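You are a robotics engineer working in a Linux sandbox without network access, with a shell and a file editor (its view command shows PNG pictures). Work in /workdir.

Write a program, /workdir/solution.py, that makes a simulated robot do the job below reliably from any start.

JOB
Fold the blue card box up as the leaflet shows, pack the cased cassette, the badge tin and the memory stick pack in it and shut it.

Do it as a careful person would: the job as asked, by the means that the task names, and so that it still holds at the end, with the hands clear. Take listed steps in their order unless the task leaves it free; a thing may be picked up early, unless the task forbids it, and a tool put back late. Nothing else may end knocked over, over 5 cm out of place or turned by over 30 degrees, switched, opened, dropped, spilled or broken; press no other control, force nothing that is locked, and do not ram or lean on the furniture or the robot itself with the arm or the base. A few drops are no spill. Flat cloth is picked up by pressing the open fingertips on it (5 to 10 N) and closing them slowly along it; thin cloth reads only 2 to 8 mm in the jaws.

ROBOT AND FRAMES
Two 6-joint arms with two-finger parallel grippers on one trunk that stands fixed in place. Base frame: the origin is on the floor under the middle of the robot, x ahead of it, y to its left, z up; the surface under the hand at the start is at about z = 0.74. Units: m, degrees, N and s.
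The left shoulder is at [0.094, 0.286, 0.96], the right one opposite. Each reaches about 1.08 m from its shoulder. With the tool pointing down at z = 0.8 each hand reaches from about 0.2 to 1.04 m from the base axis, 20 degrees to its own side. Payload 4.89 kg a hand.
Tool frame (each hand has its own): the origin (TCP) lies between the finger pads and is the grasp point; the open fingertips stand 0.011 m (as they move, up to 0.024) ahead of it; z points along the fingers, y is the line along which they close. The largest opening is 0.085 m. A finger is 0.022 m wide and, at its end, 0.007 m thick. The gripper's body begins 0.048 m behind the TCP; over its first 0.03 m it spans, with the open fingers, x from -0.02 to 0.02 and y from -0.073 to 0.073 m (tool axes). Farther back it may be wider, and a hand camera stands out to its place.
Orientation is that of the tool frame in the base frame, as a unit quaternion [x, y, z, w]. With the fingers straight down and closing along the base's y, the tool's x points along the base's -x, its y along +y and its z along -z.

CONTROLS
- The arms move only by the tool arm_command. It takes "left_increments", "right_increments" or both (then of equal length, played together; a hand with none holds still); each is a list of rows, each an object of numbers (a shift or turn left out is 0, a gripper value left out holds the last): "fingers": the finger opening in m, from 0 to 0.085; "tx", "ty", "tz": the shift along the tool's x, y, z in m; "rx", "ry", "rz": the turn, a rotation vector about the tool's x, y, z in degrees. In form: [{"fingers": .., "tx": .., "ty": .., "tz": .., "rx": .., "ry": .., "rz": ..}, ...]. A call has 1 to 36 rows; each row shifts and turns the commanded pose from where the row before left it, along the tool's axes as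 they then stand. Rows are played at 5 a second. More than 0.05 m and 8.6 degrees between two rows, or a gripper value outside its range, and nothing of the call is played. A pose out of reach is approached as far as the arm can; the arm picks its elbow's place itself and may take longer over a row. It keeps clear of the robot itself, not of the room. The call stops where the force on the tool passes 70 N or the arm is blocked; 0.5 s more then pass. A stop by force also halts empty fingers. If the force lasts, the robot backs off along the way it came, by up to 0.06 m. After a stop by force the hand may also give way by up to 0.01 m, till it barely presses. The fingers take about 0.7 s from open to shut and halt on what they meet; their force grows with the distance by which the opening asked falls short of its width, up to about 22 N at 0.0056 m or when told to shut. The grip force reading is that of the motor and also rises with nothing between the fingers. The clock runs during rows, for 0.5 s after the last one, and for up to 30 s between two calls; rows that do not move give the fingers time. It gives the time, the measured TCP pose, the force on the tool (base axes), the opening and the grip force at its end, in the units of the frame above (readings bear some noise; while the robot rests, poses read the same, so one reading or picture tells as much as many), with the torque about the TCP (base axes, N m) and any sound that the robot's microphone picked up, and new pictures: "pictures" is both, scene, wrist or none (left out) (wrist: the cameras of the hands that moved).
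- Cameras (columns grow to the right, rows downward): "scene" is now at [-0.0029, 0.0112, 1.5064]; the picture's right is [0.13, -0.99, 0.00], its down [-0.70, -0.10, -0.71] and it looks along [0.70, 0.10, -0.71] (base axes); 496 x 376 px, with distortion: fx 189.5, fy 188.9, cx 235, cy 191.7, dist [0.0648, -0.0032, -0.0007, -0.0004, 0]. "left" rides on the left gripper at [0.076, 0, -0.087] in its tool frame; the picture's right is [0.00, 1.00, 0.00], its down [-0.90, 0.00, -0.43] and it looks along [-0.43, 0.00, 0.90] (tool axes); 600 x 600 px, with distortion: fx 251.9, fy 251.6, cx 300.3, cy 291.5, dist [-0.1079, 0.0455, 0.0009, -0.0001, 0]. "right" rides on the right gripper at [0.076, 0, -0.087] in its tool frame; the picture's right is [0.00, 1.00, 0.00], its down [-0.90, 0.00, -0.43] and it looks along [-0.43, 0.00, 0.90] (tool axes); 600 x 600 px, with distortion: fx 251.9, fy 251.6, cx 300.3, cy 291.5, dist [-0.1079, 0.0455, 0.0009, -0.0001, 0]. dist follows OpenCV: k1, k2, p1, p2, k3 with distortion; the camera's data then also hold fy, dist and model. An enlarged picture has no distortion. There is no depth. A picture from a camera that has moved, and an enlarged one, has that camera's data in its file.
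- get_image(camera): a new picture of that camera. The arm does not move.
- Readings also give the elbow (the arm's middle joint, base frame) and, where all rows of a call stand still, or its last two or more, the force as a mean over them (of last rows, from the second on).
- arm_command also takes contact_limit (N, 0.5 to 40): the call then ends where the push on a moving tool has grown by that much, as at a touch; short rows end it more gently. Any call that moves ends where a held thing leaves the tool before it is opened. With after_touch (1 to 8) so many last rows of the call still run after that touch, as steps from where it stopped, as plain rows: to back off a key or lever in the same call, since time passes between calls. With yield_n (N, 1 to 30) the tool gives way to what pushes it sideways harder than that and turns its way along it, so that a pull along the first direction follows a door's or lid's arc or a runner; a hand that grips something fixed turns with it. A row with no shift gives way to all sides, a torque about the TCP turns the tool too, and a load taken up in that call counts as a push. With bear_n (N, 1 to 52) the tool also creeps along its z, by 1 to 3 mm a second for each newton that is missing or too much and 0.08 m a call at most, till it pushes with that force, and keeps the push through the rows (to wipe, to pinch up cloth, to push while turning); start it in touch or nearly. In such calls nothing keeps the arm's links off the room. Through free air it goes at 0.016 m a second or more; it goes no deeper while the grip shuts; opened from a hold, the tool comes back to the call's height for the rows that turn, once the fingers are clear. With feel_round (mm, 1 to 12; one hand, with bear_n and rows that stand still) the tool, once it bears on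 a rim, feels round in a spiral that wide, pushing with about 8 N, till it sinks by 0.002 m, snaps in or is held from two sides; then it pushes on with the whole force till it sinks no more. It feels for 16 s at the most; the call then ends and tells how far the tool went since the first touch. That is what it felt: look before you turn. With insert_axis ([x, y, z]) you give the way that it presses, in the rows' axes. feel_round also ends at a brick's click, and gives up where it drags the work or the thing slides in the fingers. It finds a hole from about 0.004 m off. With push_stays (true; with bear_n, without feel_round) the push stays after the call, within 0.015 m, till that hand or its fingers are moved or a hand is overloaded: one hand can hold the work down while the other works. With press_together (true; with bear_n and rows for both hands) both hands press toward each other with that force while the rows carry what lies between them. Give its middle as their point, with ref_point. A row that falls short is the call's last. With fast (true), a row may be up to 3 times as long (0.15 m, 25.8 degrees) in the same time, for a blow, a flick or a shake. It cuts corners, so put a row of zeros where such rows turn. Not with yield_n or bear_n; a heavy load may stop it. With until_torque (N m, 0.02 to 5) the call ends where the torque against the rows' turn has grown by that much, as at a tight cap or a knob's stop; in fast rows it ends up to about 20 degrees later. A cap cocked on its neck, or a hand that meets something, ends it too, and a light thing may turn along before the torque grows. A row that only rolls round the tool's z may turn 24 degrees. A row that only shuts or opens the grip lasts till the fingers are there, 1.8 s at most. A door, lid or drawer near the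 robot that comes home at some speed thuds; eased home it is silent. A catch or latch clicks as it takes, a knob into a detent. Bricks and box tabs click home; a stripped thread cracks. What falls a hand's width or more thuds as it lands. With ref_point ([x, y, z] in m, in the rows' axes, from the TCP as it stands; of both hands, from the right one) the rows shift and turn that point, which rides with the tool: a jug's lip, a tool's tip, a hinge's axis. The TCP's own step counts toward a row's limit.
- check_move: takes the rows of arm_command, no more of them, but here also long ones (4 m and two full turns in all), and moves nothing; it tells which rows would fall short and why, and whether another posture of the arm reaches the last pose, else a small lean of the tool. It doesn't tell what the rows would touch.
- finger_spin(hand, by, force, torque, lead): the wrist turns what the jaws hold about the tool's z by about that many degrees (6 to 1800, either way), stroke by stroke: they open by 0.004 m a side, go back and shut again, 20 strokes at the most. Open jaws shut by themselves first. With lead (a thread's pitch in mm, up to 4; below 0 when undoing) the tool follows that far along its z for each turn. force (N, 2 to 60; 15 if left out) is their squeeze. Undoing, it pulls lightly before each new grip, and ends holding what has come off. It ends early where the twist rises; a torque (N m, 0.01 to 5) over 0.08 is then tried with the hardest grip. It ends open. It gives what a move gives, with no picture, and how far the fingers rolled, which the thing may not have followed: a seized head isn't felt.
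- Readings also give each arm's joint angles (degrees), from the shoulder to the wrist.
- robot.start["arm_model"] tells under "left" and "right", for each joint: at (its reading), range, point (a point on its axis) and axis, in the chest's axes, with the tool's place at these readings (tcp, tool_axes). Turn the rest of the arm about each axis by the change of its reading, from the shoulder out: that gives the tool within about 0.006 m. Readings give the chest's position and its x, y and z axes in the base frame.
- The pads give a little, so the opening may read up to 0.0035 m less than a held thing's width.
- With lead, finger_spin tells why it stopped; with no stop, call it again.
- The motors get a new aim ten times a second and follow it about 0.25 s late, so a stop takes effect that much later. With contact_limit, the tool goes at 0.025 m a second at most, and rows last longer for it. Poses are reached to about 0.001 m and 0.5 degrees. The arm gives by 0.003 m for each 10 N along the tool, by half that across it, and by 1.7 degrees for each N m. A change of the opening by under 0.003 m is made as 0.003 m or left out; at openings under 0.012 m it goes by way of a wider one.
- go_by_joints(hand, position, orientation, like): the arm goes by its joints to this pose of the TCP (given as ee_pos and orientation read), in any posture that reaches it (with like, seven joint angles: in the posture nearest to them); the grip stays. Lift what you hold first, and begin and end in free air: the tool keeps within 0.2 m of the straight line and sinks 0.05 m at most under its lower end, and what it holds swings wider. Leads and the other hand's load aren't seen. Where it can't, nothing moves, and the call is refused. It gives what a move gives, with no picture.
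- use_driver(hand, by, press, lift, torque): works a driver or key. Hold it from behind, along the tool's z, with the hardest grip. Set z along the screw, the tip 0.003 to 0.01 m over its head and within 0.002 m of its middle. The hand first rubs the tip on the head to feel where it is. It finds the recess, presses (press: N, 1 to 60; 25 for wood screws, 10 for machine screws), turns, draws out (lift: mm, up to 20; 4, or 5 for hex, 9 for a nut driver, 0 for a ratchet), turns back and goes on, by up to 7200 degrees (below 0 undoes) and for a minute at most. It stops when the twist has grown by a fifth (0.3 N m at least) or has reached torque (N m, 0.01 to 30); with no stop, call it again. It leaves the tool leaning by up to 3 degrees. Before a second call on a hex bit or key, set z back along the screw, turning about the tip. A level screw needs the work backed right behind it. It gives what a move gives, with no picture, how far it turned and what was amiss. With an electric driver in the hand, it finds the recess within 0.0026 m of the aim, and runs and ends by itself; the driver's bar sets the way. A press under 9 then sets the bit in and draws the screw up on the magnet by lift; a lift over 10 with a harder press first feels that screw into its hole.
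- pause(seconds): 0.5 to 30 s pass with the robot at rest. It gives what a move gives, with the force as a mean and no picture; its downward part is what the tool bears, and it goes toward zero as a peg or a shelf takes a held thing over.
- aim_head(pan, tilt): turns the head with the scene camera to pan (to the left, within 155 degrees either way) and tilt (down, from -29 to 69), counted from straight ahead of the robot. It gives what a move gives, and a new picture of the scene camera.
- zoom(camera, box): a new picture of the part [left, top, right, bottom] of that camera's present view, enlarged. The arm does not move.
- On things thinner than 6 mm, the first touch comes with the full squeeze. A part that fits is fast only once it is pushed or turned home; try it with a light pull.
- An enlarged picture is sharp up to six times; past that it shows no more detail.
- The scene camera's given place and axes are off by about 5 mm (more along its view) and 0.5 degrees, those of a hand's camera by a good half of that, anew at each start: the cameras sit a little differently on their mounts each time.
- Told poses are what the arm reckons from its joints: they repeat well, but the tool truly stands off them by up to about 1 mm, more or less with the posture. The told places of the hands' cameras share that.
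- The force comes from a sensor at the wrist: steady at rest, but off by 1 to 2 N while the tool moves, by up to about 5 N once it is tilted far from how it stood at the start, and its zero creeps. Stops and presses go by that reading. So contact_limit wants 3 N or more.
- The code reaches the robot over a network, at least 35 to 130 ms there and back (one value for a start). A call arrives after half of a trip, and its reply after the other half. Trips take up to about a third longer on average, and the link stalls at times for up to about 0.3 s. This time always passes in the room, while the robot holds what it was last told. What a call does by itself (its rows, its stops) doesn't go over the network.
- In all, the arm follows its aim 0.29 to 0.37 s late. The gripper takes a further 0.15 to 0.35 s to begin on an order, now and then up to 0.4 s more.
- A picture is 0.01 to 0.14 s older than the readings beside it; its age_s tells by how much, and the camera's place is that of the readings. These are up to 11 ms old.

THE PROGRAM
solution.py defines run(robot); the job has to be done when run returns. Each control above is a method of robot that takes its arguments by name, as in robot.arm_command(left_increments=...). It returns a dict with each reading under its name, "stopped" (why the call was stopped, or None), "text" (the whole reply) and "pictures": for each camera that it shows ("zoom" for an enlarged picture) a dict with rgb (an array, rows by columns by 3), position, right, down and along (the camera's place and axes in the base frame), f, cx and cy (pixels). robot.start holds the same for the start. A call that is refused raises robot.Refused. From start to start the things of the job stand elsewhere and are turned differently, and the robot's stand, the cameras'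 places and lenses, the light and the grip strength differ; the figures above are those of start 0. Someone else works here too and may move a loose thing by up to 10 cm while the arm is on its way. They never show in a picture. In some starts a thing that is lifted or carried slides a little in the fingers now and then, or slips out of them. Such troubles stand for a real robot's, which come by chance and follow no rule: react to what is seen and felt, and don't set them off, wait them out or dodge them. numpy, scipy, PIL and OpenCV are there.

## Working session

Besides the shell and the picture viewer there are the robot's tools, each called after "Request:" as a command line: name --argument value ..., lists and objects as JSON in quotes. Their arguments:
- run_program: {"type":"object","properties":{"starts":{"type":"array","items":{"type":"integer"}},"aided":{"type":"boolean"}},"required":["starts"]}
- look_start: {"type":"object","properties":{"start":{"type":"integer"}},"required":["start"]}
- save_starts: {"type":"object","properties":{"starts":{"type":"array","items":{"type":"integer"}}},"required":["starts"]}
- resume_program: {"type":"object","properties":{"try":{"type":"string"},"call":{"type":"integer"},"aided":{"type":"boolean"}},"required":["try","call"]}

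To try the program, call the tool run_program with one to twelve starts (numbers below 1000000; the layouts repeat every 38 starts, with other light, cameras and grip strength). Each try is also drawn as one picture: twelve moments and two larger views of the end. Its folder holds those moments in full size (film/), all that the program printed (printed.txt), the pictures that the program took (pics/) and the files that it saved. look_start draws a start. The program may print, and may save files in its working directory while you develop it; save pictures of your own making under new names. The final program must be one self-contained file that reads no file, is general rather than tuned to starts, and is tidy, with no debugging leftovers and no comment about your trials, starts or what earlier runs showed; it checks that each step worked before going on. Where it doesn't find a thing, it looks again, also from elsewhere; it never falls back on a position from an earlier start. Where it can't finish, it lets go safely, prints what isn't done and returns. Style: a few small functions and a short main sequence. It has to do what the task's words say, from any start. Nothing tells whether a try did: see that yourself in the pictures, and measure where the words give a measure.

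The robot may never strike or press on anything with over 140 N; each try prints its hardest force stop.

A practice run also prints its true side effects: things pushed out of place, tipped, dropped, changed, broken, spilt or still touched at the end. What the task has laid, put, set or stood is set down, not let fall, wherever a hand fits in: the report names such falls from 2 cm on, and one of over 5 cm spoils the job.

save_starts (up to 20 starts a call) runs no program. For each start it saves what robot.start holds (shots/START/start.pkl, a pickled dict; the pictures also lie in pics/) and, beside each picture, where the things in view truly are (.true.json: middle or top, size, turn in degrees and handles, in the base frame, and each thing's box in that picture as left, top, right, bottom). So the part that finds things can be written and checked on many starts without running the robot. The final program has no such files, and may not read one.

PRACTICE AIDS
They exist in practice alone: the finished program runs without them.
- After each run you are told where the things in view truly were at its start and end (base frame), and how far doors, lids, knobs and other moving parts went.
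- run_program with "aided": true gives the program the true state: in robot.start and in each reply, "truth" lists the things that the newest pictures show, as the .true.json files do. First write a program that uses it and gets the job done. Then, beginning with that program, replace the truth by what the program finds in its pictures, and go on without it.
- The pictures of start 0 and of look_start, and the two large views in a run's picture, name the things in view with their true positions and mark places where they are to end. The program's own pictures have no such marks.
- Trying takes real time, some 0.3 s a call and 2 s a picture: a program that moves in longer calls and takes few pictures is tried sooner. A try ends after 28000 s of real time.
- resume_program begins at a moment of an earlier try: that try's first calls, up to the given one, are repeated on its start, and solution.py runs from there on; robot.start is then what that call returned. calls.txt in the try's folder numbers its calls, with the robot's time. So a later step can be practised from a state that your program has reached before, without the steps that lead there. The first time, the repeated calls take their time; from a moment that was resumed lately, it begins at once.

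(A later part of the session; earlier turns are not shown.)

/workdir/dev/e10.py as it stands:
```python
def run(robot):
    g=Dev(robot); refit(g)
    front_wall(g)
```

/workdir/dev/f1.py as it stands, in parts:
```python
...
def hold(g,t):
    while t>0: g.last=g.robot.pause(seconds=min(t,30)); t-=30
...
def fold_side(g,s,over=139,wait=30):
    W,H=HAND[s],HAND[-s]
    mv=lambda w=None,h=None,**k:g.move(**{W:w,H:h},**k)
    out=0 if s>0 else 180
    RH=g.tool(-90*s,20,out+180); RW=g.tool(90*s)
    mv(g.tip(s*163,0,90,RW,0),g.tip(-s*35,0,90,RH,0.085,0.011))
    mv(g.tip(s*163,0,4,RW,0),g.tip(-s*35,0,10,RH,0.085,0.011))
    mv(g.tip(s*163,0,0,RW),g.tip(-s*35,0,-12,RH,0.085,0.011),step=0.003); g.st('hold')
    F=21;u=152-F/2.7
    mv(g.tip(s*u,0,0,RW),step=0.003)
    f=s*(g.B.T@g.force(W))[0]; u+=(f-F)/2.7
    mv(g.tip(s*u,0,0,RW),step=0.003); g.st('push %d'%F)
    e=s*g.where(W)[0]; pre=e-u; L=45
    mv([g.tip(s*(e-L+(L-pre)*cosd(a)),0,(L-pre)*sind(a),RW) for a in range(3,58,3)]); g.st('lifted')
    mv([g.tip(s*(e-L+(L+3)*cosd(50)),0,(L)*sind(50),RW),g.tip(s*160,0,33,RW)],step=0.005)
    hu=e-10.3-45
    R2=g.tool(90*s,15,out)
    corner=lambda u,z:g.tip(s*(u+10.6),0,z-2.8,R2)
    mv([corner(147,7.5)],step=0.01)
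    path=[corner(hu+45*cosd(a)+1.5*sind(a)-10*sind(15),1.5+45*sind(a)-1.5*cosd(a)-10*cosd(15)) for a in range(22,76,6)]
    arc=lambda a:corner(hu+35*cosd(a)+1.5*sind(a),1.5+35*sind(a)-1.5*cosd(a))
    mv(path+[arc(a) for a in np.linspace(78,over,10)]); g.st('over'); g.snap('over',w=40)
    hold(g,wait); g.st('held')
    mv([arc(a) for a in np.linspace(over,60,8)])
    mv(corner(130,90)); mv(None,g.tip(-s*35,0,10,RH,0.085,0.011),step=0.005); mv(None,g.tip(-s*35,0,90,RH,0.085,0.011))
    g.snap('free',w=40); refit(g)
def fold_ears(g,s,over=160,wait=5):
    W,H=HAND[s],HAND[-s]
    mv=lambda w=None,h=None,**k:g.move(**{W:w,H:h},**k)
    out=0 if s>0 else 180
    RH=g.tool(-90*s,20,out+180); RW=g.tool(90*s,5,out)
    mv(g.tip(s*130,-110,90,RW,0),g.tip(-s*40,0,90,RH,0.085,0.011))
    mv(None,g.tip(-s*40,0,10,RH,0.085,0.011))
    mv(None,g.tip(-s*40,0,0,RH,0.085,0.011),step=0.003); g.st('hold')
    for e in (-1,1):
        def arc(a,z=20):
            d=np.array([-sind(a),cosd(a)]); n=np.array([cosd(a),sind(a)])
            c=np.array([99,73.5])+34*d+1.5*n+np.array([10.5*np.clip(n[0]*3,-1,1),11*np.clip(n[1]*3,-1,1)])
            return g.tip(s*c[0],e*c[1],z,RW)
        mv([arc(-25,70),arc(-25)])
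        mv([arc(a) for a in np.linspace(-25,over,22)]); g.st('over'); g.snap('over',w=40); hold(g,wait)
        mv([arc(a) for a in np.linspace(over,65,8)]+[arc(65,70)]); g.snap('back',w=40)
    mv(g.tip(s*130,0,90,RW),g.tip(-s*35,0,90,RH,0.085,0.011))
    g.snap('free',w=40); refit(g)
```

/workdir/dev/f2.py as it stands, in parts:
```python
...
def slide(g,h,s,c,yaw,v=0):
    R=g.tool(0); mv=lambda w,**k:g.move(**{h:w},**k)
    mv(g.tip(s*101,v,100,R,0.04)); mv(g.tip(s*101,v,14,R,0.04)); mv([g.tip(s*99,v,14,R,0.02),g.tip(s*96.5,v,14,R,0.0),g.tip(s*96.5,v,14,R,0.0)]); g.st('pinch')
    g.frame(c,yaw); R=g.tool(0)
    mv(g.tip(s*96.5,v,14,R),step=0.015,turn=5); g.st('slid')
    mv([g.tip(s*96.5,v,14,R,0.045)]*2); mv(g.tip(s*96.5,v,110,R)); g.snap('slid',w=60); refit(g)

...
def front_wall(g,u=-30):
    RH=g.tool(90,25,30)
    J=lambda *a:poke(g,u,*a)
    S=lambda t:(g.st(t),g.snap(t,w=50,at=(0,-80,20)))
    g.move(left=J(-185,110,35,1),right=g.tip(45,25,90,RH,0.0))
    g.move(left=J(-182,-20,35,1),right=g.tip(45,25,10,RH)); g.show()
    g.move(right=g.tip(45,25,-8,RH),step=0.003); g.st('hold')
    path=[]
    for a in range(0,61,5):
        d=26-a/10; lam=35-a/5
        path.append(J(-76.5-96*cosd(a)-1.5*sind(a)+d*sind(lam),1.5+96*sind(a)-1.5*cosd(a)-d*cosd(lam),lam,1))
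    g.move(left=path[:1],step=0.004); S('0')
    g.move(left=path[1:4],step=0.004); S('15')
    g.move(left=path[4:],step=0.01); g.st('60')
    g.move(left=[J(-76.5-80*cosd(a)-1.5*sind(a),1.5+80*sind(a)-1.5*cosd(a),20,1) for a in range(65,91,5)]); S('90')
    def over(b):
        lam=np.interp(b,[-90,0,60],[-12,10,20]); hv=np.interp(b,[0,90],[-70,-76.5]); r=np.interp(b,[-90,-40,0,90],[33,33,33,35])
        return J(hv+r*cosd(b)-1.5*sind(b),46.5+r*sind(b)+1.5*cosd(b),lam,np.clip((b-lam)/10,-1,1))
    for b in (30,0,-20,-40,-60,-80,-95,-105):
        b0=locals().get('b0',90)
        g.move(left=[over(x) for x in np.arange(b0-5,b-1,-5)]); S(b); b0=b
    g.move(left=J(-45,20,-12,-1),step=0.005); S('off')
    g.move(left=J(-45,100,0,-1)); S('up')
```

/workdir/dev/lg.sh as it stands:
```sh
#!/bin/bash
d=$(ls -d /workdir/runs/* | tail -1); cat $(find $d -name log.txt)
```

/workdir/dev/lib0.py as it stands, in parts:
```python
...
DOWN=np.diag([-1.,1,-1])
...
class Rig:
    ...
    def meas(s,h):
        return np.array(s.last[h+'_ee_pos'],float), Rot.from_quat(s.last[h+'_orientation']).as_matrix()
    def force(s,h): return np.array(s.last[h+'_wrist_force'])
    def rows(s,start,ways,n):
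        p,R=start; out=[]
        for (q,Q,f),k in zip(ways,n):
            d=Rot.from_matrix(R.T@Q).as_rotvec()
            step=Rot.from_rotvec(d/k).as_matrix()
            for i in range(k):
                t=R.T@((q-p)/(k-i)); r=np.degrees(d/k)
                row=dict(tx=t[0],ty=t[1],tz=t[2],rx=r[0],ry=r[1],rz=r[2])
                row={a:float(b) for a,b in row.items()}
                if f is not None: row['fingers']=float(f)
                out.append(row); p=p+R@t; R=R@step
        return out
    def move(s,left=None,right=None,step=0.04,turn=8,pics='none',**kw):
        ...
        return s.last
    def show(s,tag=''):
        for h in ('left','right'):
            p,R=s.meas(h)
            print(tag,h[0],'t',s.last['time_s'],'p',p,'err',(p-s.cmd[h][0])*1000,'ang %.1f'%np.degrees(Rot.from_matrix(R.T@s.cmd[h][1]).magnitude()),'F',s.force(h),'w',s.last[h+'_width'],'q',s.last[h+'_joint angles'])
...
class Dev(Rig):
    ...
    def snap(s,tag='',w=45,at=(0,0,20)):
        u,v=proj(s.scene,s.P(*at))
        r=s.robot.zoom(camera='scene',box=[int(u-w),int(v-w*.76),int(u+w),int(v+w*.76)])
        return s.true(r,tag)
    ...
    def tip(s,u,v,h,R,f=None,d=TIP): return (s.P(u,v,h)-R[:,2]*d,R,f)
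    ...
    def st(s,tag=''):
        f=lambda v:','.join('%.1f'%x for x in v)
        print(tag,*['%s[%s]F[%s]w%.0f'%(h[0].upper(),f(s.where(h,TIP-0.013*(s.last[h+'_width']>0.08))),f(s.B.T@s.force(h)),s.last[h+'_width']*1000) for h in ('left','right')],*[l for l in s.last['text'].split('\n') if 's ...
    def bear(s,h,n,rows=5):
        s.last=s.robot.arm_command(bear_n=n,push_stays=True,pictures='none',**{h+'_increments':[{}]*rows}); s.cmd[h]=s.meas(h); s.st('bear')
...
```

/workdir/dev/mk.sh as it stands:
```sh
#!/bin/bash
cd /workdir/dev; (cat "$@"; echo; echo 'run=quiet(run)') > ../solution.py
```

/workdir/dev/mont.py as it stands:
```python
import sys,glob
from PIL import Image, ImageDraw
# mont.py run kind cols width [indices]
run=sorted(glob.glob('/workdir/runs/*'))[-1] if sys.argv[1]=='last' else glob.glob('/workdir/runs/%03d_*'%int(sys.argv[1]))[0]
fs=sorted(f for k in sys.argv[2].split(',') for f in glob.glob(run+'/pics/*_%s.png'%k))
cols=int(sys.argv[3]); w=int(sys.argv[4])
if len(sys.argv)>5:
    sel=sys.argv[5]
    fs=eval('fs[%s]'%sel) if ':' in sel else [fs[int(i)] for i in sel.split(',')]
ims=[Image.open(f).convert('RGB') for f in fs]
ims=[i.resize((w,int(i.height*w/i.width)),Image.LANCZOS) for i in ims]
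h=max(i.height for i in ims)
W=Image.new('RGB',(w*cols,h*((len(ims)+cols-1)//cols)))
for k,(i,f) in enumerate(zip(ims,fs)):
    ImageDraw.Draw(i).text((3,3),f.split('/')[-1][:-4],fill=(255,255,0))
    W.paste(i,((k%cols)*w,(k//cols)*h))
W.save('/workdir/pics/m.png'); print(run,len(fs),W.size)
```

View /workdir/pics/m.png

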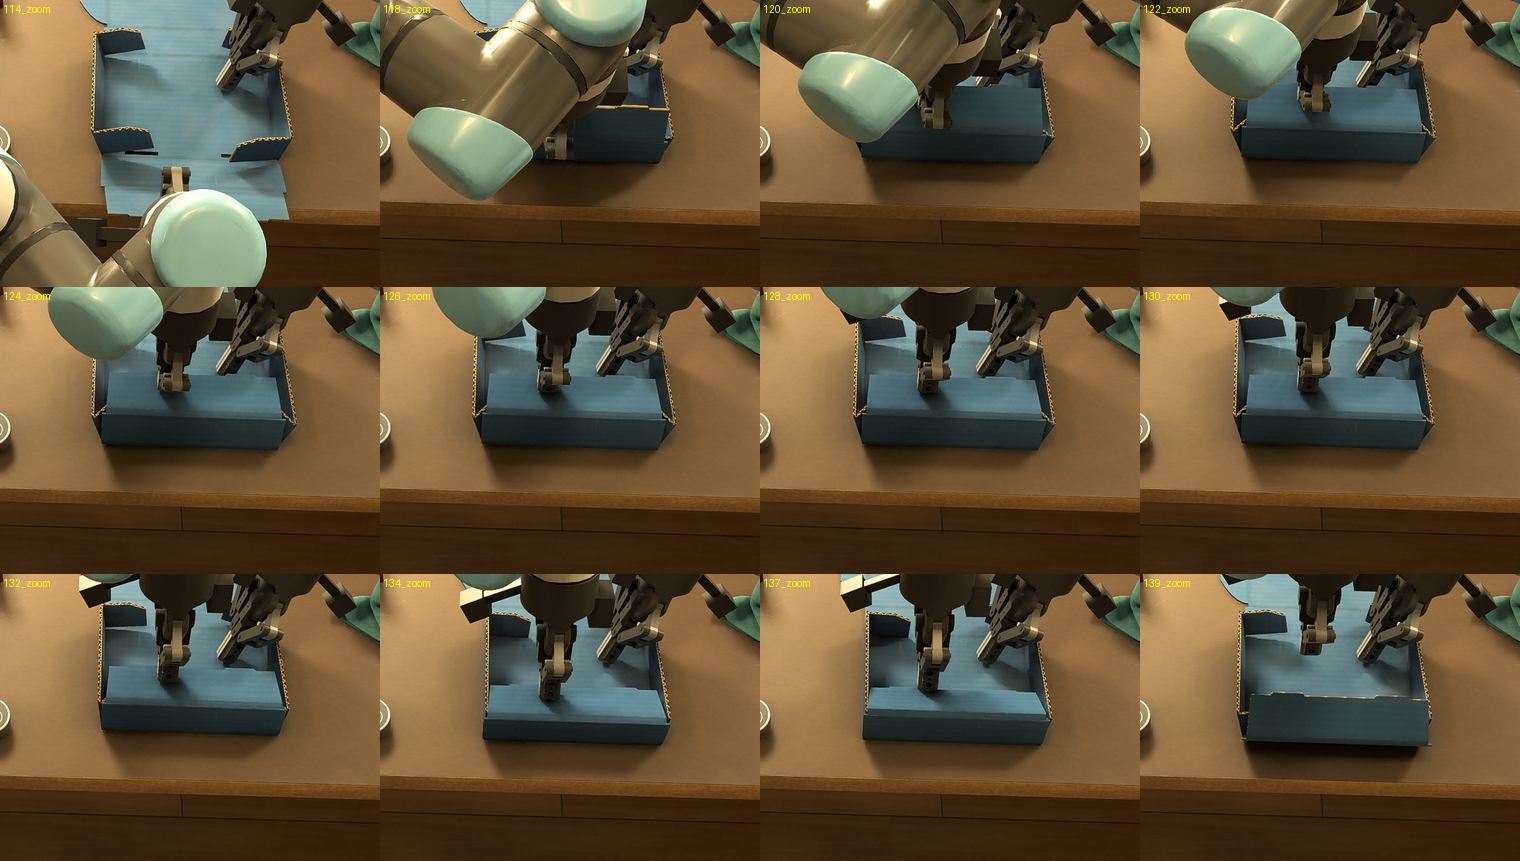

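```bash
cd /workdir; for r in 010 011 012; do echo == $r; grep -h "|" runs/${r}_*/log.txt 2>/dev/null | cut -c1-150 | tail -22; done; cat dev/e8.py
```

```text
== 010
== 011
 | ([0.678, -0.099, 0.741], -88.0, 0) 
stage1 | ([0.679, -0.096, 0.741], -88.0, 0) rs=17
65 | ([0.679, -0.097, 0.741], -88.0, 0) rs=18
over | ([0.679, -0.097, 0.741], -88.0, 0) rs=18
back | ([0.679, -0.097, 0.741], -88.0, 0) rs=18
free | ([0.679, -0.097, 0.741], -88.0, 0) rs=18
stage1 | ([0.68, -0.099, 0.741], -89.0, 0) ls=18 rs=18
65 | ([0.68, -0.099, 0.741], -89.0, 0) ls=60 rs=18
over | ([0.68, -0.099, 0.741], -89.0, 0) ls=107 rs=18
back | ([0.68, -0.099, 0.741], -89.0, 0) ls=70 rs=18
free | ([0.681, -0.104, 0.741], -88.0, 0) ls=54 rs=18
over | ([0.681, -0.104, 0.741], -88.0, 0) ls=54 rs=18
back | ([0.681, -0.104, 0.741], -88.0, 0) ls=54 rs=18
over | ([0.681, -0.104, 0.741], -88.0, 0) ls=54 rs=18
back | ([0.681, -0.104, 0.741], -88.0, 0) ls=54 rs=18
free | ([0.681, -0.104, 0.741], -88.0, 0) ls=54 rs=18
over | ([0.681, -0.105, 0.741], -88.0, 0) lfe=-1 ls=41 rs=18
back | ([0.681, -0.105, 0.741], -88.0, 0) lfe=-1 ls=41 rs=18
over | ([0.681, -0.105, 0.741], -88.0, 0) lbe=-1 ls=41 rs=18
back | ([0.681, -0.105, 0.741], -88.0, 0) lbe=-1 ls=41 rs=18
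free | ([0.681, -0.105, 0.741], -88.0, 0) lbe=-1 lfe=-1 ls=41 rs=18
== 012
 | ([0.678, -0.099, 0.741], -88.0, 0) 
lifted | ([0.679, -0.098, 0.741], -88.0, 0) rs=55
stage1 | ([0.679, -0.098, 0.741], -88.0, 0) rs=24
70 | ([0.679, -0.098, 0.741], -88.0, 0) rs=66
over | ([0.679, -0.098, 0.741], -88.0, 0) rs=116
back | ([0.679, -0.098, 0.741], -88.0, 0) rs=58
over | ([0.679, -0.098, 0.741], -88.0, 0) rs=116
back | ([0.679, -0.098, 0.741], -88.0, 0) rs=69
over | ([0.679, -0.098, 0.741], -88.0, 0) rbe=-11 rfe=-11 rs=140
back | ([0.679, -0.098, 0.741], -88.0, 0) rbe=-1 rfe=-1 rs=75
over | ([0.679, -0.098, 0.741], -88.0, 0) rbe=-27 rfe=-27 rs=147
back | ([0.679, -0.098, 0.741], -88.0, 0) rbe=-18 rfe=-18 rs=81
over | ([0.679, -0.098, 0.741], -88.0, 0) rbe=-73 rfe=-73 rs=160
back | ([0.68, -0.098, 0.741], -88.0, 0) rbe=-36 rfe=-36 rs=87
over | ([0.68, -0.098, 0.741], -88.0, 0) rbe=-77 rfe=-77 rs=160
back | ([0.68, -0.098, 0.741], -88.0, 0) rbe=-45 rfe=-45 rs=96
later | ([0.68, -0.098, 0.741], -88.0, 0) rbe=-45 rfe=-45 rs=96
later | ([0.68, -0.098, 0.741], -88.0, 0) rbe=-45 rfe=-45 rs=96
later | ([0.681, -0.099, 0.741], -88.0, 0) rbe=-45 rfe=-45 rs=96
def lift(g,s):
    W,H=HAND[s],HAND[-s]
    mv=lambda w=None,h=None,**k:g.move(**{W:w,H:h},**k)
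    out=0 if s>0 else 180
    RH=g.tool(-90*s,20,out+180); RW=g.tool(90*s)
    mv(g.tip(s*163,0,90,RW,0),g.tip(-s*35,0,90,RH,0.085,0.011))
    mv(g.tip(s*163,0,4,RW,0),g.tip(-s*35,0,10,RH,0.085,0.011))
    mv(g.tip(s*163,0,0,RW),g.tip(-s*35,0,-12,RH,0.085,0.011),step=0.003); g.st('hold')
    F=21;u=152-F/2.7
    mv(g.tip(s*u,0,0,RW),step=0.003)
    f=s*(g.B.T@g.force(W))[0]; u+=(f-F)/2.7
    mv(g.tip(s*u,0,0,RW),step=0.003); g.st('push %d'%F)
    e=s*g.where(W)[0]; pre=e-u; L=45
    mv([g.tip(s*(e-L+(L-pre)*cosd(a)),0,(L-pre)*sind(a),RW) for a in range(3,58,3)]); g.st('lifted')
    g.snap('lifted')
    mv([g.tip(s*(e-L+(L+3)*cosd(50)),0,(L)*sind(50),RW),g.tip(s*160,0,33,RW)],step=0.005)
    g.snap('stage1',w=40)
    hu=e-10.3-45
    R2=g.tool(90*s,15,out)
    corner=lambda u,z:g.tip(s*(u+10.6),0,z-2.8,R2)
    mv([corner(147,7.5)],step=0.01)
    path=[corner(hu+45*cosd(a)+1.5*sind(a)-10*sind(15),1.5+45*sind(a)-1.5*cosd(a)-10*cosd(15)) for a in range(22,76,6)]
    mv(path); g.st('70'); g.snap('70',w=40)
    arc=lambda a:corner(hu+35*cosd(a)+1.5*sind(a),1.5+35*sind(a)-1.5*cosd(a))
    return mv,arc
def run(robot):
    g=Dev(robot)
    mv,arc=lift(g,1)
    last=70
    for over,wait in ((120,0),(120,20),(150,0),(165,0),(176,0),(176,20)):
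        mv([arc(a) for a in np.linspace(last,over,10)]); g.st('over %d'%over); g.snap('over',w=40)
        if wait: robot.pause(seconds=wait); g.last=robot.pause(seconds=1); g.st('waited')
        last=over*0.56-22
        mv([arc(a) for a in np.linspace(over,last,12)]); g.st('back'); g.snap('back',w=40)
    for i in range(3):
        robot.pause(seconds=30); g.snap('later',w=40)
```

```bash
cd /workdir/dev; python3 - <<'EOF'
s=open('f1.py').read()
s=s.replace("""mv([arc(a) for a in np.linspace(-25,over,22)]); g.st('over'); g.snap('over',w=40); hold(g,wait)""","""mv([arc(a) for a in np.linspace(-25,over,22)]); hold(g,wait)""")
s=s.replace("""arc(-25""","""arc(-35""").replace("np.linspace(-25,over,22)","np.linspace(-35,over,22)")
s=s.replace("""[arc(65,70)]); g.snap('back',w=40)""","""[arc(65,70)])
    g.snap('ears',w=40)
    mv([g.tip(s*122,0,70,RW),g.tip(s*122,0,30,RW)]); mv(g.tip(s*106,0,30,RW),step=0.004); g.st('nudge'); g.snap('nudge',w=40); mv(g.tip(s*122,0,30,RW),step=0.005)""")
s=s.replace("mv([arc(a) for a in np.linspace(over,60,8)])","mv([arc(a) for a in np.linspace(over,70,8)])")
open('f1.py','w').write(s)
EOF
cat > e11.py <<'EOF'
def run(robot):
    g=Dev(robot)
    fold_side(g,1,over=160,wait=12)
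    g.move(left=([0.6,0.25,0.95],DOWN))
    slide(g,'right',1,(0.604,-0.115),-90)
    fold_side(g,-1,over=160,wait=12); fold_ears(g,1,wait=3); fold_ears(g,-1,wait=3)
    front_wall(g)
EOF
./mk.sh lib0.py f1.py f2.py e11.py
```

```text
(no output)
```

Request:
run_program --starts '[17]' --aided true

```text
start 17: the program ran to its end; ended at 201 s after 107 calls; force stops 1, the hardest at 72 N; side effects: set box is still touched; picture: runs/017_start17/film.png
truly, at the start (base frame, m): blue card box middle [0.678, -0.099, 0.741], turned -88.0 degrees; cased cassette middle [0.809, 0.136, 0.775], turned 17.0 degrees; blue card box inside top [0.68, -0.099, 0.743], turned -88.0 degrees; badge tin middle [0.535, 0.109, 0.749], turned 157.0 degrees; memory stick pack middle [0.674, 0.143, 0.748], turned -160.0 degrees; blue card box right front ear middle [0.579, -0.221, 0.741], turned to -0.0 degrees (shut 90.0, open 0.0); cover nut middle [0.704, 0.44, 0.855], turned -90.0 degrees; tape echo mix knob middle [0.65, 0.356, 0.778], turned to 135.0 degrees (shut 0.0, open 270.0); blue card box wall top middle [0.553, -0.103, 0.741], turned to -0.0 degrees (shut 90.0, open 0.0); blue card box front wall middle [0.579, -0.102, 0.741], turned to -0.0 degrees (shut 90.0, open 0.0); blue card box inner wall middle [0.527, -0.103, 0.741], turned to 0.0 degrees (shut 90.0, open 0.0); head cover middle [0.704, 0.44, 0.827], turned -90.0 degrees; blue card box right side middle [0.681, -0.218, 0.741], turned to 0.0 degrees (shut 90.0, open 0.0); tape echo repeat knob middle [0.65, 0.398, 0.778], turned to 135.0 degrees (shut 0.0, open 270.0); tape echo time knob middle [0.65, 0.44, 0.778], turned to 135.0 degrees (shut 0.0, open 270.0); blue card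 box left front ear middle [0.573, 0.017, 0.741], turned to -0.0 degrees (shut 90.0, open 0.0)
truly, at the end (base frame, m): blue card box middle [0.586, -0.128, 0.741], turned -74.0 degrees; cased cassette middle [0.809, 0.136, 0.775], turned 17.0 degrees; blue card box inside top [0.587, -0.127, 0.743], turned -74.0 degrees; badge tin middle [0.535, 0.109, 0.749], turned 157.0 degrees; memory stick pack middle [0.674, 0.143, 0.748], turned -160.0 degrees; blue card box right side middle [0.612, -0.222, 0.764], turned to 86.8 degrees (shut 90.0, open 0.0); blue card box right back ear middle [0.708, -0.205, 0.763], turned to -21.2 degrees (shut 90.0, open 0.0); blue card box back wall middle [0.681, -0.101, 0.742], turned to 0.1 degrees (shut 90.0, open 0.0); blue card box inner wall middle [0.499, -0.152, 0.8], turned to 56.6 degrees (shut 90.0, open 0.0); blue card box left front ear middle [0.494, -0.081, 0.766], turned to 85.0 degrees (shut 90.0, open 0.0); blue card box right front ear middle [0.531, -0.215, 0.766], turned to 85.0 degrees (shut 90.0, open 0.0); blue card box left side middle [0.559, -0.033, 0.764], turned to 86.8 degrees (shut 90.0, open 0.0); blue card box wall top middle [0.485, -0.156, 0.781], turned to 24.1 degrees (shut 90.0, open 0.0); blue card box front wall middle [0.499, -0.152, 0.76], turned to 52.9 degrees (shut 90.0, open 0.0); blue card box left back ear middle [0.655, -0.014, 0.764], turned to 15.2 degrees (shut 90.0, open 0.0); blue card box right lid wing middle [0.804, -0.18, 0.742], turned to 0.1 degrees (shut 90.0, open 0.0)
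truly, parts that move: blue card box right front ear turns from 90 (shut) to 0 (open) degrees: -0 at the start, -54.5 to 119 on the way, 85 at the end; tape echo mix knob turns from 0 (shut) to 270 (open) degrees: 135 at the start, 135 to 135 on the way, 135 at the end; blue card box wall top turns from 90 (shut) to 0 (open) degrees: -0 at the start, -0 to 50 on the way, 24.1 at the end; blue card box front wall turns from 90 (shut) to 0 (open) degrees: -0 at the start, -0 to 95.4 on the way, 52.9 at the end; blue card box inner wall turns from 90 (shut) to 0 (open) degrees: 0 at the start, 0 to 109.9 on the way, 56.6 at the end; blue card box right side turns from 90 (shut) to 0 (open) degrees: 0 at the start, 0 to 153.3 on the way, 86.8 at the end; tape echo repeat knob turns from 0 (shut) to 270 (open) degrees: 135 at the start, 135 to 135 on the way, 135 at the end; tape echo time knob turns from 0 (shut) to 270 (open) degrees: 135 at the start, 135 to 135 on the way, 135 at the end
```

```bash
cd /workdir; dev/lg.sh | grep -v -E "^(left|right|chest|head|time)" | cut -c1-170; python3 dev/mont.py last zoom 5 300 4:
```

```text
 | ([0.678, -0.099, 0.741], -88.0, 0) 
hold L[-34.8,0.3,5.4]F[-3.6,-8.7,38.3]w86 R[162.9,0.5,0.1]F[-1.6,-0.3,1.1]w0
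push 21 L[-36.0,1.1,5.3]F[-8.4,-6.4,38.4]w86 R[151.3,1.3,0.1]F[22.3,-0.2,1.2]w0
lifted L[-36.4,1.2,5.3]F[-8.5,-4.9,37.4]w86 R[132.0,1.5,37.4]F[14.9,-1.4,16.3]w0
over L[-36.3,1.4,5.2]F[-7.6,-3.9,37.7]w86 R[77.5,1.1,19.8]F[10.1,-4.9,17.7]w0
over | ([0.679, -0.098, 0.741], -88.0, 0) rbe=-20 rfe=-20 rs=144
held L[-36.1,1.7,5.3]F[-7.1,-3.7,37.2]w86 R[75.0,1.1,15.4]F[3.4,-0.7,8.2]w0
free | ([0.679, -0.098, 0.741], -88.0, 0) rbe=-29 rfe=-29 rs=91
pinch L[-349.7,-67.8,198.8]F[0.6,-0.3,0.1]w85 R[96.6,0.2,14.0]F[-0.8,0.6,1.2]w3
slid L[-364.3,-4.3,198.8]F[0.6,0.1,0.5]w85 R[96.4,0.6,14.0]F[-0.9,1.1,1.4]w3
slid | ([0.604, -0.115, 0.742], -90.0, 0) rbe=-29 rfe=-29 rs=90
hold L[-162.4,-0.2,-0.3]F[0.8,-0.5,1.2]w0 R[35.1,1.2,5.6]F[-0.7,-7.6,43.6]w86
push 21 L[-151.1,0.7,0.0]F[-20.1,-0.7,3.1]w0 R[36.1,1.8,5.4]F[3.5,-7.9,43.6]w86
lifted L[-127.5,-0.3,32.6]F[-6.0,-0.7,3.1]w0 R[36.9,2.0,5.2]F[4.3,-6.8,43.5]w86
over L[-76.6,0.2,19.5]F[-13.1,-4.7,17.5]w0 R[36.8,2.2,5.2]F[4.1,-5.2,42.8]w86
over | ([0.605, -0.117, 0.741], -90.0, 0) lbe=-21 lfe=-21 ls=145 rbe=-29 rfe=-29 rs=90
held L[-73.9,0.3,15.0]F[-3.7,-0.3,8.3]w0 R[36.8,2.5,5.2]F[3.8,-4.8,43.1]w86
free | ([0.605, -0.116, 0.742], -90.0, 0) lbe=-30 lfe=-30 ls=91 rbe=-29 rfe=-29 rs=90
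hold L[-39.4,-0.2,5.9]F[-1.5,-3.6,14.2]w86 R[130.2,-109.6,89.5]F[-0.1,0.5,0.3]w0
ears | ([0.608, -0.085, 0.741], -70.0, 0) lbe=-30 lfe=-30 ls=91 rbe=-21 rfe=53 rs=91
nudge L[-40.8,0.4,4.9]F[-3.4,-1.4,13.0]w87 R[105.6,-0.1,30.0]F[0.1,-0.0,0.9]w0
nudge | ([0.608, -0.085, 0.741], -70.0, 0) lbe=-30 lfe=-30 ls=91 rbe=-21 rfe=53 rs=91
   stopped: stopped in row 3 (left hand): the held thing left the tool; the commanded pose is now the 
free | ([0.608, -0.085, 0.741], -70.0, 0) lbe=-30 lfe=-30 ls=91 rbe=-21 rfe=53 rs=91
hold L[-130.0,-110.6,90.0]F[0.5,0.0,0.4]w0 R[40.1,0.4,5.7]F[-1.7,-4.7,14.6]w86
ears | ([0.602, -0.126, 0.741], -78.0, 0) lbe=15 lfe=55 ls=92 rbe=-21 rfe=53 rs=91
nudge L[-105.9,-0.6,30.2]F[0.1,0.1,0.4]w0 R[41.9,1.2,4.9]F[1.7,-1.0,11.1]w87
nudge | ([0.602, -0.126, 0.741], -78.0, 0) lbe=15 lfe=55 ls=92 rbe=-21 rfe=53 rs=91
   stopped: stopped in row 3 (right hand): the held thing left the tool; the commanded pose is now the
free | ([0.602, -0.126, 0.741], -78.0, 0) lbe=15 lfe=55 ls=92 rbe=-21 rfe=53 rs=91
 l t 173.1 p [ 0.399  -0.1381  0.736 ] err [-0.0305 -0.2388  0.0686] ang 0.1 F [0.2 0.3 0.1] w 0.0 q [58.4, 47.0, 0.0, 102.7, 163.2, 122.6, -23.7]
 r t 173.1 p [ 0.6422 -0.1723  0.7718] err [-0.2586  0.1769  0.0486] ang 0.3 F [-1.1 -0.9 -0.2] w 0.0 q [3.3, 40.3, 0.0, 92.1, 116.1, 70.8, -101.4]
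hold L[-30.1,-187.7,-23.6]F[-0.5,0.4,-0.1]w0 R[45.0,25.1,6.2]F[-1.9,-10.5,36.8]w0
0 L[-30.0,-164.1,-25.0]F[0.2,-4.9,-0.9]w0 R[45.1,25.8,6.3]F[-1.5,-6.5,34.9]w0
0 | ([0.603, -0.126, 0.741], -79.0, 0) fw=2 lbe=15 lfe=55 ls=90 rbe=-21 rfe=53 rs=90 wt=1
15 L[-30.6,-162.4,1.0]F[-0.6,-2.7,-2.0]w0 R[45.1,25.9,6.3]F[-1.3,-6.2,34.5]w0
15 | ([0.603, -0.126, 0.741], -79.0, 0) fw=12 iw=5 lbe=15 lfe=55 ls=84 rbe=-21 rfe=53 rs=83 wt=6
60 L[-30.7,-124.4,62.8]F[-0.6,-1.8,-2.3]w0 R[45.1,26.1,6.3]F[-1.1,-5.7,34.9]w0
90 L[-30.2,-84.7,79.3]F[0.4,-2.4,-0.2]w0 R[45.1,26.2,6.3]F[-1.5,-5.3,34.6]w0
90 | ([0.603, -0.126, 0.741], -79.0, 0) fw=83 iw=6 lbe=15 lfe=87 ls=70 rbe=-21 rfe=87 rs=76 wt=7
30 L[-30.0,-49.8,66.3]F[-0.6,-2.6,5.9]w0 R[45.1,26.3,6.3]F[-1.1,-5.1,34.4]w0
30 | ([0.603, -0.126, 0.741], -79.0, 0) fw=94 iw=12 lbe=15 lfe=106 ls=73 rbe=-21 rfe=109 rs=76 wt=36
0 L[-28.6,-35.5,57.5]F[-1.7,-14.7,16.9]w0 R[45.2,26.9,6.2]F[-1.0,-2.8,32.8]w0
0 | ([0.604, -0.126, 0.741], -79.0, 0) fw=95 iw=26 lbe=15 lfe=115 ls=77 rbe=-21 rfe=117 rs=77 wt=46
-20 L[-28.5,-34.9,54.1]F[-3.5,-13.7,34.0]w0 R[45.4,27.0,6.2]F[-0.4,-2.1,32.1]w0
-20 | ([0.604, -0.126, 0.741], -79.0, 0) fw=95 iw=39 lbe=15 lfe=116 ls=78 rbe=-21 rfe=118 rs=78 wt=41
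-40 L[-28.7,-35.3,51.3]F[-7.2,-7.8,50.6]w0 R[45.4,27.1,6.2]F[-0.1,-1.4,31.2]w0
-40 | ([0.604, -0.126, 0.741], -79.0, 0) fw=94 iw=48 lbe=15 lfe=116 ls=80 rbe=-21 rfe=119 rs=80 wt=37
-60 L[-28.7,-36.3,49.6]F[-7.5,7.5,61.6]w0 R[45.4,27.1,6.2]F[0.2,-1.8,32.0]w0
-60 | ([0.604, -0.126, 0.741], -79.0, 0) fw=93 iw=54 lbe=15 lfe=115 ls=81 rbe=-21 rfe=118 rs=81 wt=35
   stopped: stopped in row 4 (left hand): the force on the tool passed its limit at 72 N (the readings
-80 L[-27.4,-36.3,49.2]F[0.3,-1.8,3.6]w0 R[46.1,27.5,7.0]F[-0.3,-3.6,6.2]w0
-80 | ([0.605, -0.126, 0.741], -79.0, 0) fw=90 iw=53 lbe=15 lfe=94 ls=83 rbe=-21 rfe=93 rs=84 wt=42
-95 L[-28.3,-56.3,25.8]F[1.4,15.3,28.4]w0 R[45.6,27.2,7.1]F[-2.0,-2.8,4.6]w0
-95 | ([0.598, -0.126, 0.741], -78.0, 0) fw=88 iw=103 lbe=15 lfe=89 ls=85 rbe=-21 rfe=89 rs=85 wt=48
-105 L[-29.8,-68.3,14.0]F[0.5,4.6,5.0]w0 R[46.0,27.7,7.0]F[-1.2,-1.0,4.5]w0
-105 | ([0.586, -0.127, 0.741], -75.0, 0) fw=89 iw=109 lbe=15 lfe=89 ls=86 rbe=-21 rfe=89 rs=86 wt=50
off L[-30.6,-39.0,17.6]F[0.2,0.2,-0.2]w0 R[46.1,27.6,7.0]F[-0.8,-1.4,5.2]w0
off | ([0.586, -0.128, 0.741], -74.0, 0) fw=53 iw=56 lbe=15 lfe=85 ls=86 rbe=-21 rfe=85 rs=86 wt=24
up L[-30.9,-38.5,98.9]F[0.4,-0.2,0.1]w0 R[46.1,27.7,7.0]F[-0.8,-0.5,4.4]w0
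up | ([0.586, -0.128, 0.741], -74.0, 0) fw=52 iw=56 lbe=15 lfe=85 ls=86 rbe=-21 rfe=85 rs=86 wt=24
/workdir/runs/017_start17 20 (1500, 904)
```

View /workdir/pics/m.png

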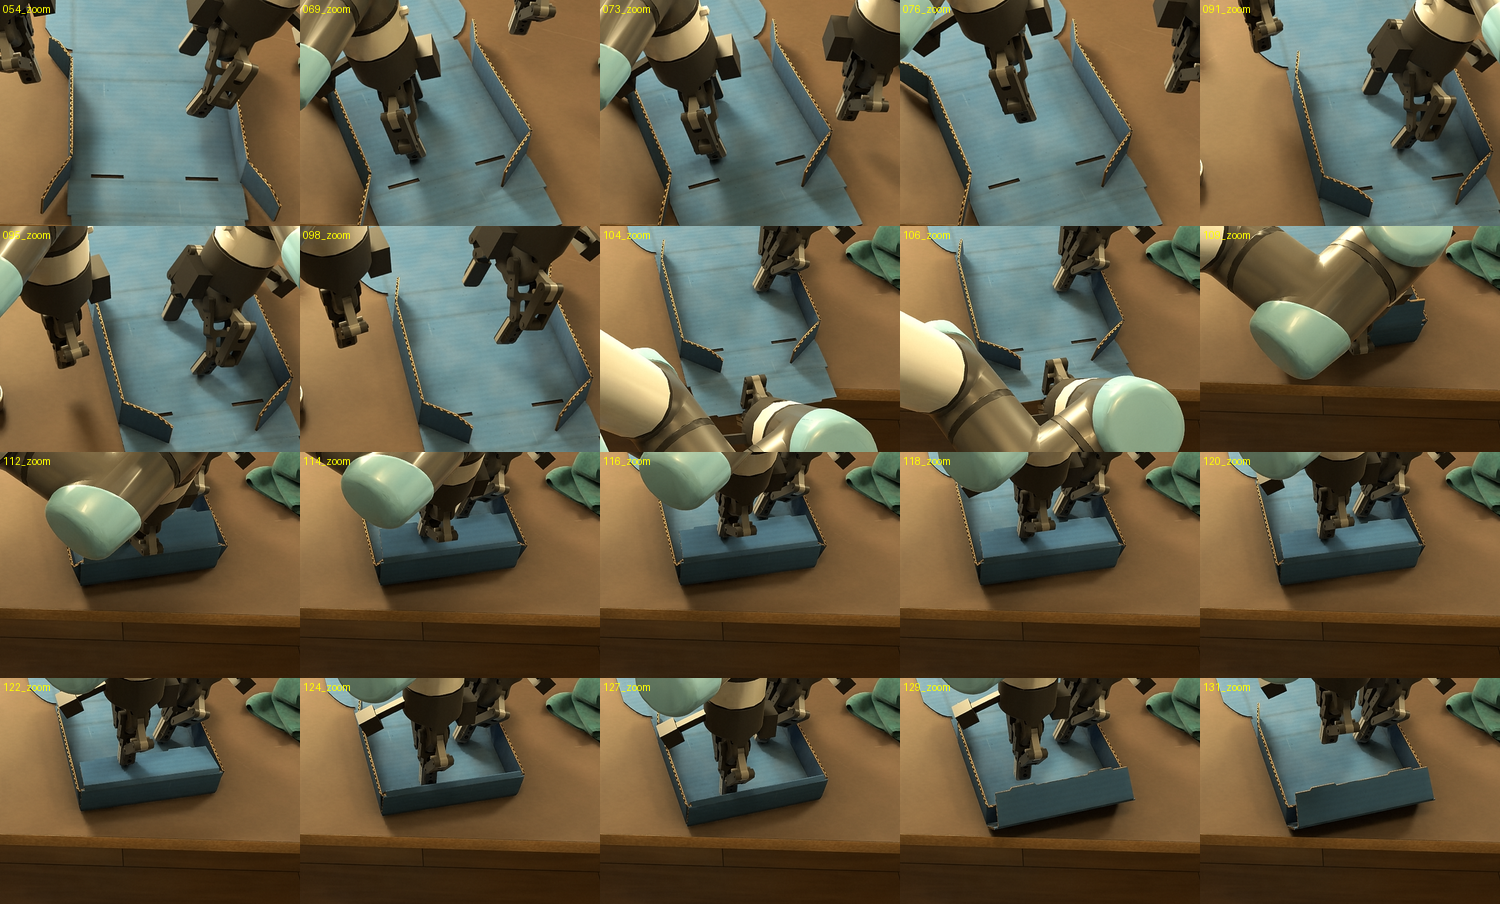

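```bash
cd /workdir/dev; python3 - <<'EOF'
s=open('lib0.py').read()
a=s.index('    def rows(s,start'); b=s.index('    def show(')
s=s[:a]+'''    def move(s,left=None,right=None,step=0.04,turn=8,pics='none',carry=False,**kw):
        W={h:[w] if isinstance(w,tuple) else list(w) for h,w in (('left',left),('right',right)) if w is not None}
        m=max(len(w) for w in W.values()); T={h:[] for h in W}; at=dict(s.cmd)
        for i in range(m):
            to={}
            for h,w in W.items():
                x=tuple(w[i]) if i<len(w) else (); x+=(None,)*(3-len(x))
                to[h]=(at[h][0] if x[0] is None else np.array(x[0],float),at[h][1] if x[1] is None else x[1],x[2])
            rot={h:Rot.from_matrix(at[h][1].T@to[h][1]).as_rotvec() for h in W}
            n=int(np.ceil(max(max(np.linalg.norm(to[h][0]-at[h][0])/step,np.degrees(np.linalg.norm(rot[h]))/turn,0.5) for h in W)-1e-6))
            for h in W:
                T[h]+=[(at[h][0]+(to[h][0]-at[h][0])*k/n,at[h][1]@Rot.from_rotvec(rot[h]*k/n).as_matrix(),to[h][2]) for k in range(1,n+1)]
                at[h]=to[h][:2]
        N=len(T[h])
        for a in range(0,N,36):
            rows={}
            for h in W:
                p,R=s.cmd[h]; rows[h+'_increments']=[]
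                for q,Q,f in T[h][a:a+36]:
                    row=dict(zip(('tx','ty','tz','rx','ry','rz'),map(float,[*(R.T@(q-p)),*Rot.from_matrix(R.T@Q).as_rotvec(degrees=True)])))
                    if f is not None: row['fingers']=float(f)
                    rows[h+'_increments'].append(row); p,R=q,Q
            s.last=s.robot.arm_command(pictures=pics if a+36>=N else 'none',**rows,**kw)
            txt=s.last['stopped']
            if txt:
                print('   stopped:',txt[:100]); was=dict(s.cmd)
                k=a+int(txt.split('row ')[1].split()[0].strip(':'))-1
                for h in s.cmd:
                    mm=s.meas(h)
                    if "row's line" in txt and h in W:
                        p,R=T[h][k-1][:2] if k>a else s.cmd[h]; d=T[h][k][0]-p
                        if d@d>1e-12: p=p+d*((mm[0]-p)@d)/(d@d)
                        mm=(p,R)
                    s.cmd[h]=mm
                if 'held thing left' in txt and not carry:
                    return s.move(**{h:T[h][k:] if h in W else was[h] for h in s.cmd},pics=pics,**kw)
                return s.last
            for h in W: s.cmd[h]=T[h][a:a+36][-1][:2]
        return s.last
'''+s[b:]
s=s.replace("""*[l for l in s.last['text'].split('\\n') if 'sound' in l or 'hear' in l])""","""*['%s: %s'%kv for kv in s.last.items() if 'sound' in kv[0] or 'hear' in kv[0]],*[l for l in s.last['text'].split('\\n') if 'sound' in l or 'hear' in l or 'click' in l])""")
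open('lib0.py','w').write(s)
s=open('f1.py').read()
s=s.replace("mv(None,g.tip(-s*40,0,0,RH,0.085,0.011),step=0.003); g.st('hold')","mv(None,g.tip(-s*40,0,-5,RH,0.085,0.011),step=0.003); g.st('hold')")
s=s.replace("hold(g,wait); g.st('held')","hold(g,wait); g.st('held'); g.snap('held',w=40)")
open('f1.py','w').write(s)
EOF
cat > e11.py <<'EOF'
def run(robot):
    g=Dev(robot)
    fold_side(g,1,over=151,wait=12)
    g.move(left=([0.6,0.25,0.95],DOWN))
    slide(g,'right',1,(0.604,-0.115),-90)
    fold_side(g,-1,over=151,wait=12); fold_ears(g,1,wait=5); fold_ears(g,-1,wait=5)
EOF
./mk.sh lib0.py f1.py f2.py e11.py
```

```text
(no output)
```

Request:
run_program --starts '[17]' --aided true

```text
start 17: the program ran to its end; ended at 181 s after 79 calls; force stops 0; side effects: none; picture: runs/018_start17/film.png
truly, at the start (base frame, m): blue card box middle [0.678, -0.099, 0.741], turned -88.0 degrees; cased cassette middle [0.809, 0.136, 0.775], turned 17.0 degrees; blue card box inside top [0.68, -0.099, 0.743], turned -88.0 degrees; badge tin middle [0.535, 0.109, 0.749], turned 157.0 degrees; memory stick pack middle [0.674, 0.143, 0.748], turned -160.0 degrees; blue card box right front ear middle [0.579, -0.221, 0.741], turned to -0.0 degrees (shut 90.0, open 0.0); cover nut middle [0.704, 0.44, 0.855], turned -90.0 degrees; tape echo mix knob middle [0.65, 0.356, 0.778], turned to 135.0 degrees (shut 0.0, open 270.0); blue card box wall top middle [0.553, -0.103, 0.741], turned to -0.0 degrees (shut 90.0, open 0.0); blue card box front wall middle [0.579, -0.102, 0.741], turned to -0.0 degrees (shut 90.0, open 0.0); blue card box inner wall middle [0.527, -0.103, 0.741], turned to 0.0 degrees (shut 90.0, open 0.0); head cover middle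 [0.704, 0.44, 0.827], turned -90.0 degrees; blue card box right side middle [0.681, -0.218, 0.741], turned to 0.0 degrees (shut 90.0, open 0.0); tape echo repeat knob middle [0.65, 0.398, 0.778], turned to 135.0 degrees (shut 0.0, open 270.0); tape echo time knob middle [0.65, 0.44, 0.778], turned to 135.0 degrees (shut 0.0, open 270.0); blue card box left front ear middle [0.573, 0.017, 0.741], turned to -0.0 degrees (shut 90.0, open 0.0)
truly, at the end (base frame, m): blue card box middle [0.605, -0.116, 0.741], turned -90.0 degrees; cased cassette middle [0.809, 0.136, 0.775], turned 17.0 degrees; blue card box inside top [0.607, -0.116, 0.743], turned -90.0 degrees; badge tin middle [0.535, 0.109, 0.749], turned 157.0 degrees; memory stick pack middle [0.674, 0.143, 0.748], turned -160.0 degrees; blue card box left side middle [0.606, -0.018, 0.764], turned to 86.7 degrees (shut 90.0, open 0.0); blue card box right side middle [0.605, -0.214, 0.764], turned to 85.9 degrees (shut 90.0, open 0.0); blue card box right front ear middle [0.532, -0.185, 0.766], turned to 89.1 degrees (shut 90.0, open 0.0); blue card box right back ear middle [0.681, -0.189, 0.766], turned to 85.3 degrees (shut 90.0, open 0.0); blue card box left back ear middle [0.679, -0.043, 0.765], turned to 89.8 degrees (shut 90.0, open 0.0); blue card box left front ear middle [0.532, -0.046, 0.766], turned to 89.6 degrees (shut 90.0, open 0.0); blue card box front wall middle [0.506, -0.116, 0.742], turned to 0.2 degrees (shut 90.0, open 0.0); blue card box back wall middle [0.705, -0.116, 0.742], turned to 0.1 degrees (shut 90.0, open 0.0); blue card box wall top middle [0.48, -0.116, 0.742], turned to -0.0 degrees (shut 90.0, open 0.0); blue card box inner wall middle [0.455, -0.116, 0.742], turned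 to -0.0 degrees (shut 90.0, open 0.0); blue card box lid middle [0.799, -0.116, 0.742], turned to -0.1 degrees (shut 90.0, open 0.0)
truly, parts that move: blue card box right front ear turns from 90 (shut) to 0 (open) degrees: -0 at the start, -21.8 to 152.7 on the way, 89.1 at the end; tape echo mix knob turns from 0 (shut) to 270 (open) degrees: 135 at the start, 135 to 135 on the way, 135 at the end; blue card box wall top turns from 90 (shut) to 0 (open) degrees: -0 at the start, -0 to -0 on the way, -0 at the end; blue card box front wall turns from 90 (shut) to 0 (open) degrees: -0 at the start, -0 to 0.3 on the way, 0.2 at the end; blue card box inner wall turns from 90 (shut) to 0 (open) degrees: 0 at the start, 0 to 0 on the way, -0 at the end; blue card box right side turns from 90 (shut) to 0 (open) degrees: 0 at the start, 0 to 143.8 on the way, 85.9 at the end; tape echo repeat knob turns from 0 (shut) to 270 (open) degrees: 135 at the start, 135 to 135 on the way, 135 at the end; tape echo time knob turns from 0 (shut) to 270 (open) degrees: 135 at the start, 135 to 135 on the way, 135 at the end
```

```bash
cd /workdir; dev/lg.sh | cut -c1-170; tail -1 runs/018*/calls.txt
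```

```text
 | ([0.678, -0.099, 0.741], -88.0, 0) 
hold L[-34.6,0.5,5.3]F[-3.5,-8.3,38.3]w86 R[162.7,0.0,0.7]F[-1.5,-0.7,1.0]w0
push 21 L[-35.9,1.1,5.4]F[-7.7,-6.7,38.0]w86 R[151.1,1.2,0.4]F[20.9,0.9,1.3]w0
lifted L[-36.5,1.3,5.4]F[-7.4,-4.8,36.9]w86 R[131.6,1.6,37.5]F[14.5,-0.9,15.5]w0
over L[-36.4,1.5,5.4]F[-7.2,-4.9,37.2]w86 R[78.6,1.0,21.9]F[7.3,-2.3,10.2]w0
over | ([0.679, -0.098, 0.741], -88.0, 0) rbe=-11 rfe=-11 rs=140
held L[-36.3,1.6,5.4]F[-6.7,-4.0,37.3]w86 R[77.4,1.0,20.6]F[4.4,-0.6,7.4]w0
held | ([0.679, -0.098, 0.741], -88.0, 0) rbe=-21 rfe=-21 rs=143
free | ([0.679, -0.098, 0.741], -88.0, 0) rbe=-9 rfe=-9 rs=85
pinch L[-349.9,-67.9,198.6]F[0.7,-0.1,0.3]w85 R[96.7,-0.1,13.8]F[-0.5,0.4,0.8]w3
slid L[-364.5,-4.5,198.6]F[0.4,-0.3,0.5]w85 R[96.1,0.9,14.3]F[-0.6,1.3,0.9]w3
slid | ([0.603, -0.115, 0.742], -90.0, 0) rbe=-9 rfe=-9 rs=85
hold L[-162.2,-0.1,-0.1]F[0.1,-0.3,0.2]w0 R[34.5,0.9,5.5]F[-0.6,-8.4,43.6]w86
push 21 L[-151.2,0.8,-0.2]F[-20.7,-0.7,2.7]w0 R[36.0,1.6,5.4]F[4.7,-8.0,43.4]w86
lifted L[-130.4,0.8,38.1]F[-14.5,-0.1,14.3]w0 R[36.4,1.8,5.4]F[5.6,-6.5,42.6]w86
over L[-78.4,0.2,21.2]F[-10.7,-2.0,10.8]w0 R[36.3,2.1,5.4]F[4.8,-6.2,42.6]w86
over | ([0.604, -0.116, 0.741], -90.0, 0) lbe=-13 lfe=-13 ls=141 rbe=-9 rfe=-9 rs=85
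held L[-77.3,0.4,19.6]F[-7.2,-1.0,7.7]w0 R[36.2,2.3,5.5]F[5.2,-5.2,42.5]w86
held | ([0.605, -0.116, 0.741], -90.0, 0) lbe=-24 lfe=-24 ls=144 rbe=-9 rfe=-9 rs=85
free | ([0.604, -0.115, 0.741], -90.0, 0) lbe=-11 lfe=-11 ls=86 rbe=-9 rfe=-9 rs=85
hold L[-39.2,-0.0,5.6]F[-2.8,-5.0,24.5]w86 R[129.5,-110.2,89.9]F[-0.2,0.0,0.3]w0
ears | ([0.605, -0.116, 0.741], -90.0, 0) lbe=-11 lfe=-11 ls=86 rbe=88 rfe=89 rs=77
nudge L[-39.1,1.1,5.8]F[-1.2,-1.8,23.3]w86 R[108.1,0.8,29.8]F[7.4,-0.9,1.0]w0
nudge | ([0.605, -0.116, 0.741], -90.0, 0) lbe=-11 lfe=-11 ls=86 rbe=88 rfe=89 rs=92
free | ([0.605, -0.116, 0.741], -90.0, 0) lbe=-11 lfe=-11 ls=86 rbe=88 rfe=89 rs=86
hold L[-129.8,-110.6,90.0]F[0.4,0.5,0.1]w0 R[39.1,0.1,5.7]F[-1.3,-8.5,27.6]w86
ears | ([0.605, -0.116, 0.741], -90.0, 0) lbe=89 lfe=89 ls=78 rbe=85 rfe=89 rs=85
nudge L[-108.0,-0.5,29.2]F[-8.9,-1.4,1.2]w0 R[39.2,1.5,5.8]F[-0.5,-3.7,26.2]w86
nudge | ([0.605, -0.116, 0.741], -90.0, 0) lbe=89 lfe=89 ls=92 rbe=85 rfe=89 rs=85
free | ([0.605, -0.116, 0.741], -90.0, 0) lbe=89 lfe=89 ls=86 rbe=85 rfe=89 rs=85
79 180.8 s zoom
```

```bash
cd /workdir/dev; python3 - <<'EOF'
s=open('f2.py').read()
s=s.replace("g.move(left=path[:1],step=0.004); S('0')","g.move(left=path[:1],step=0.004)").replace("g.move(left=path[1:4],step=0.004); S('15')","g.move(left=path[1:4],step=0.004)").replace("; g.show()","")
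s=s.replace("hv=np.interp(b,[0,90],[-70,-76.5])","hv=np.interp(b,[-20,20,90],[-70,-75,-76.5])")
open('f2.py','w').write(s)
EOF
./mk.sh lib0.py f1.py f2.py e10.py
```

```text
(no output)
```

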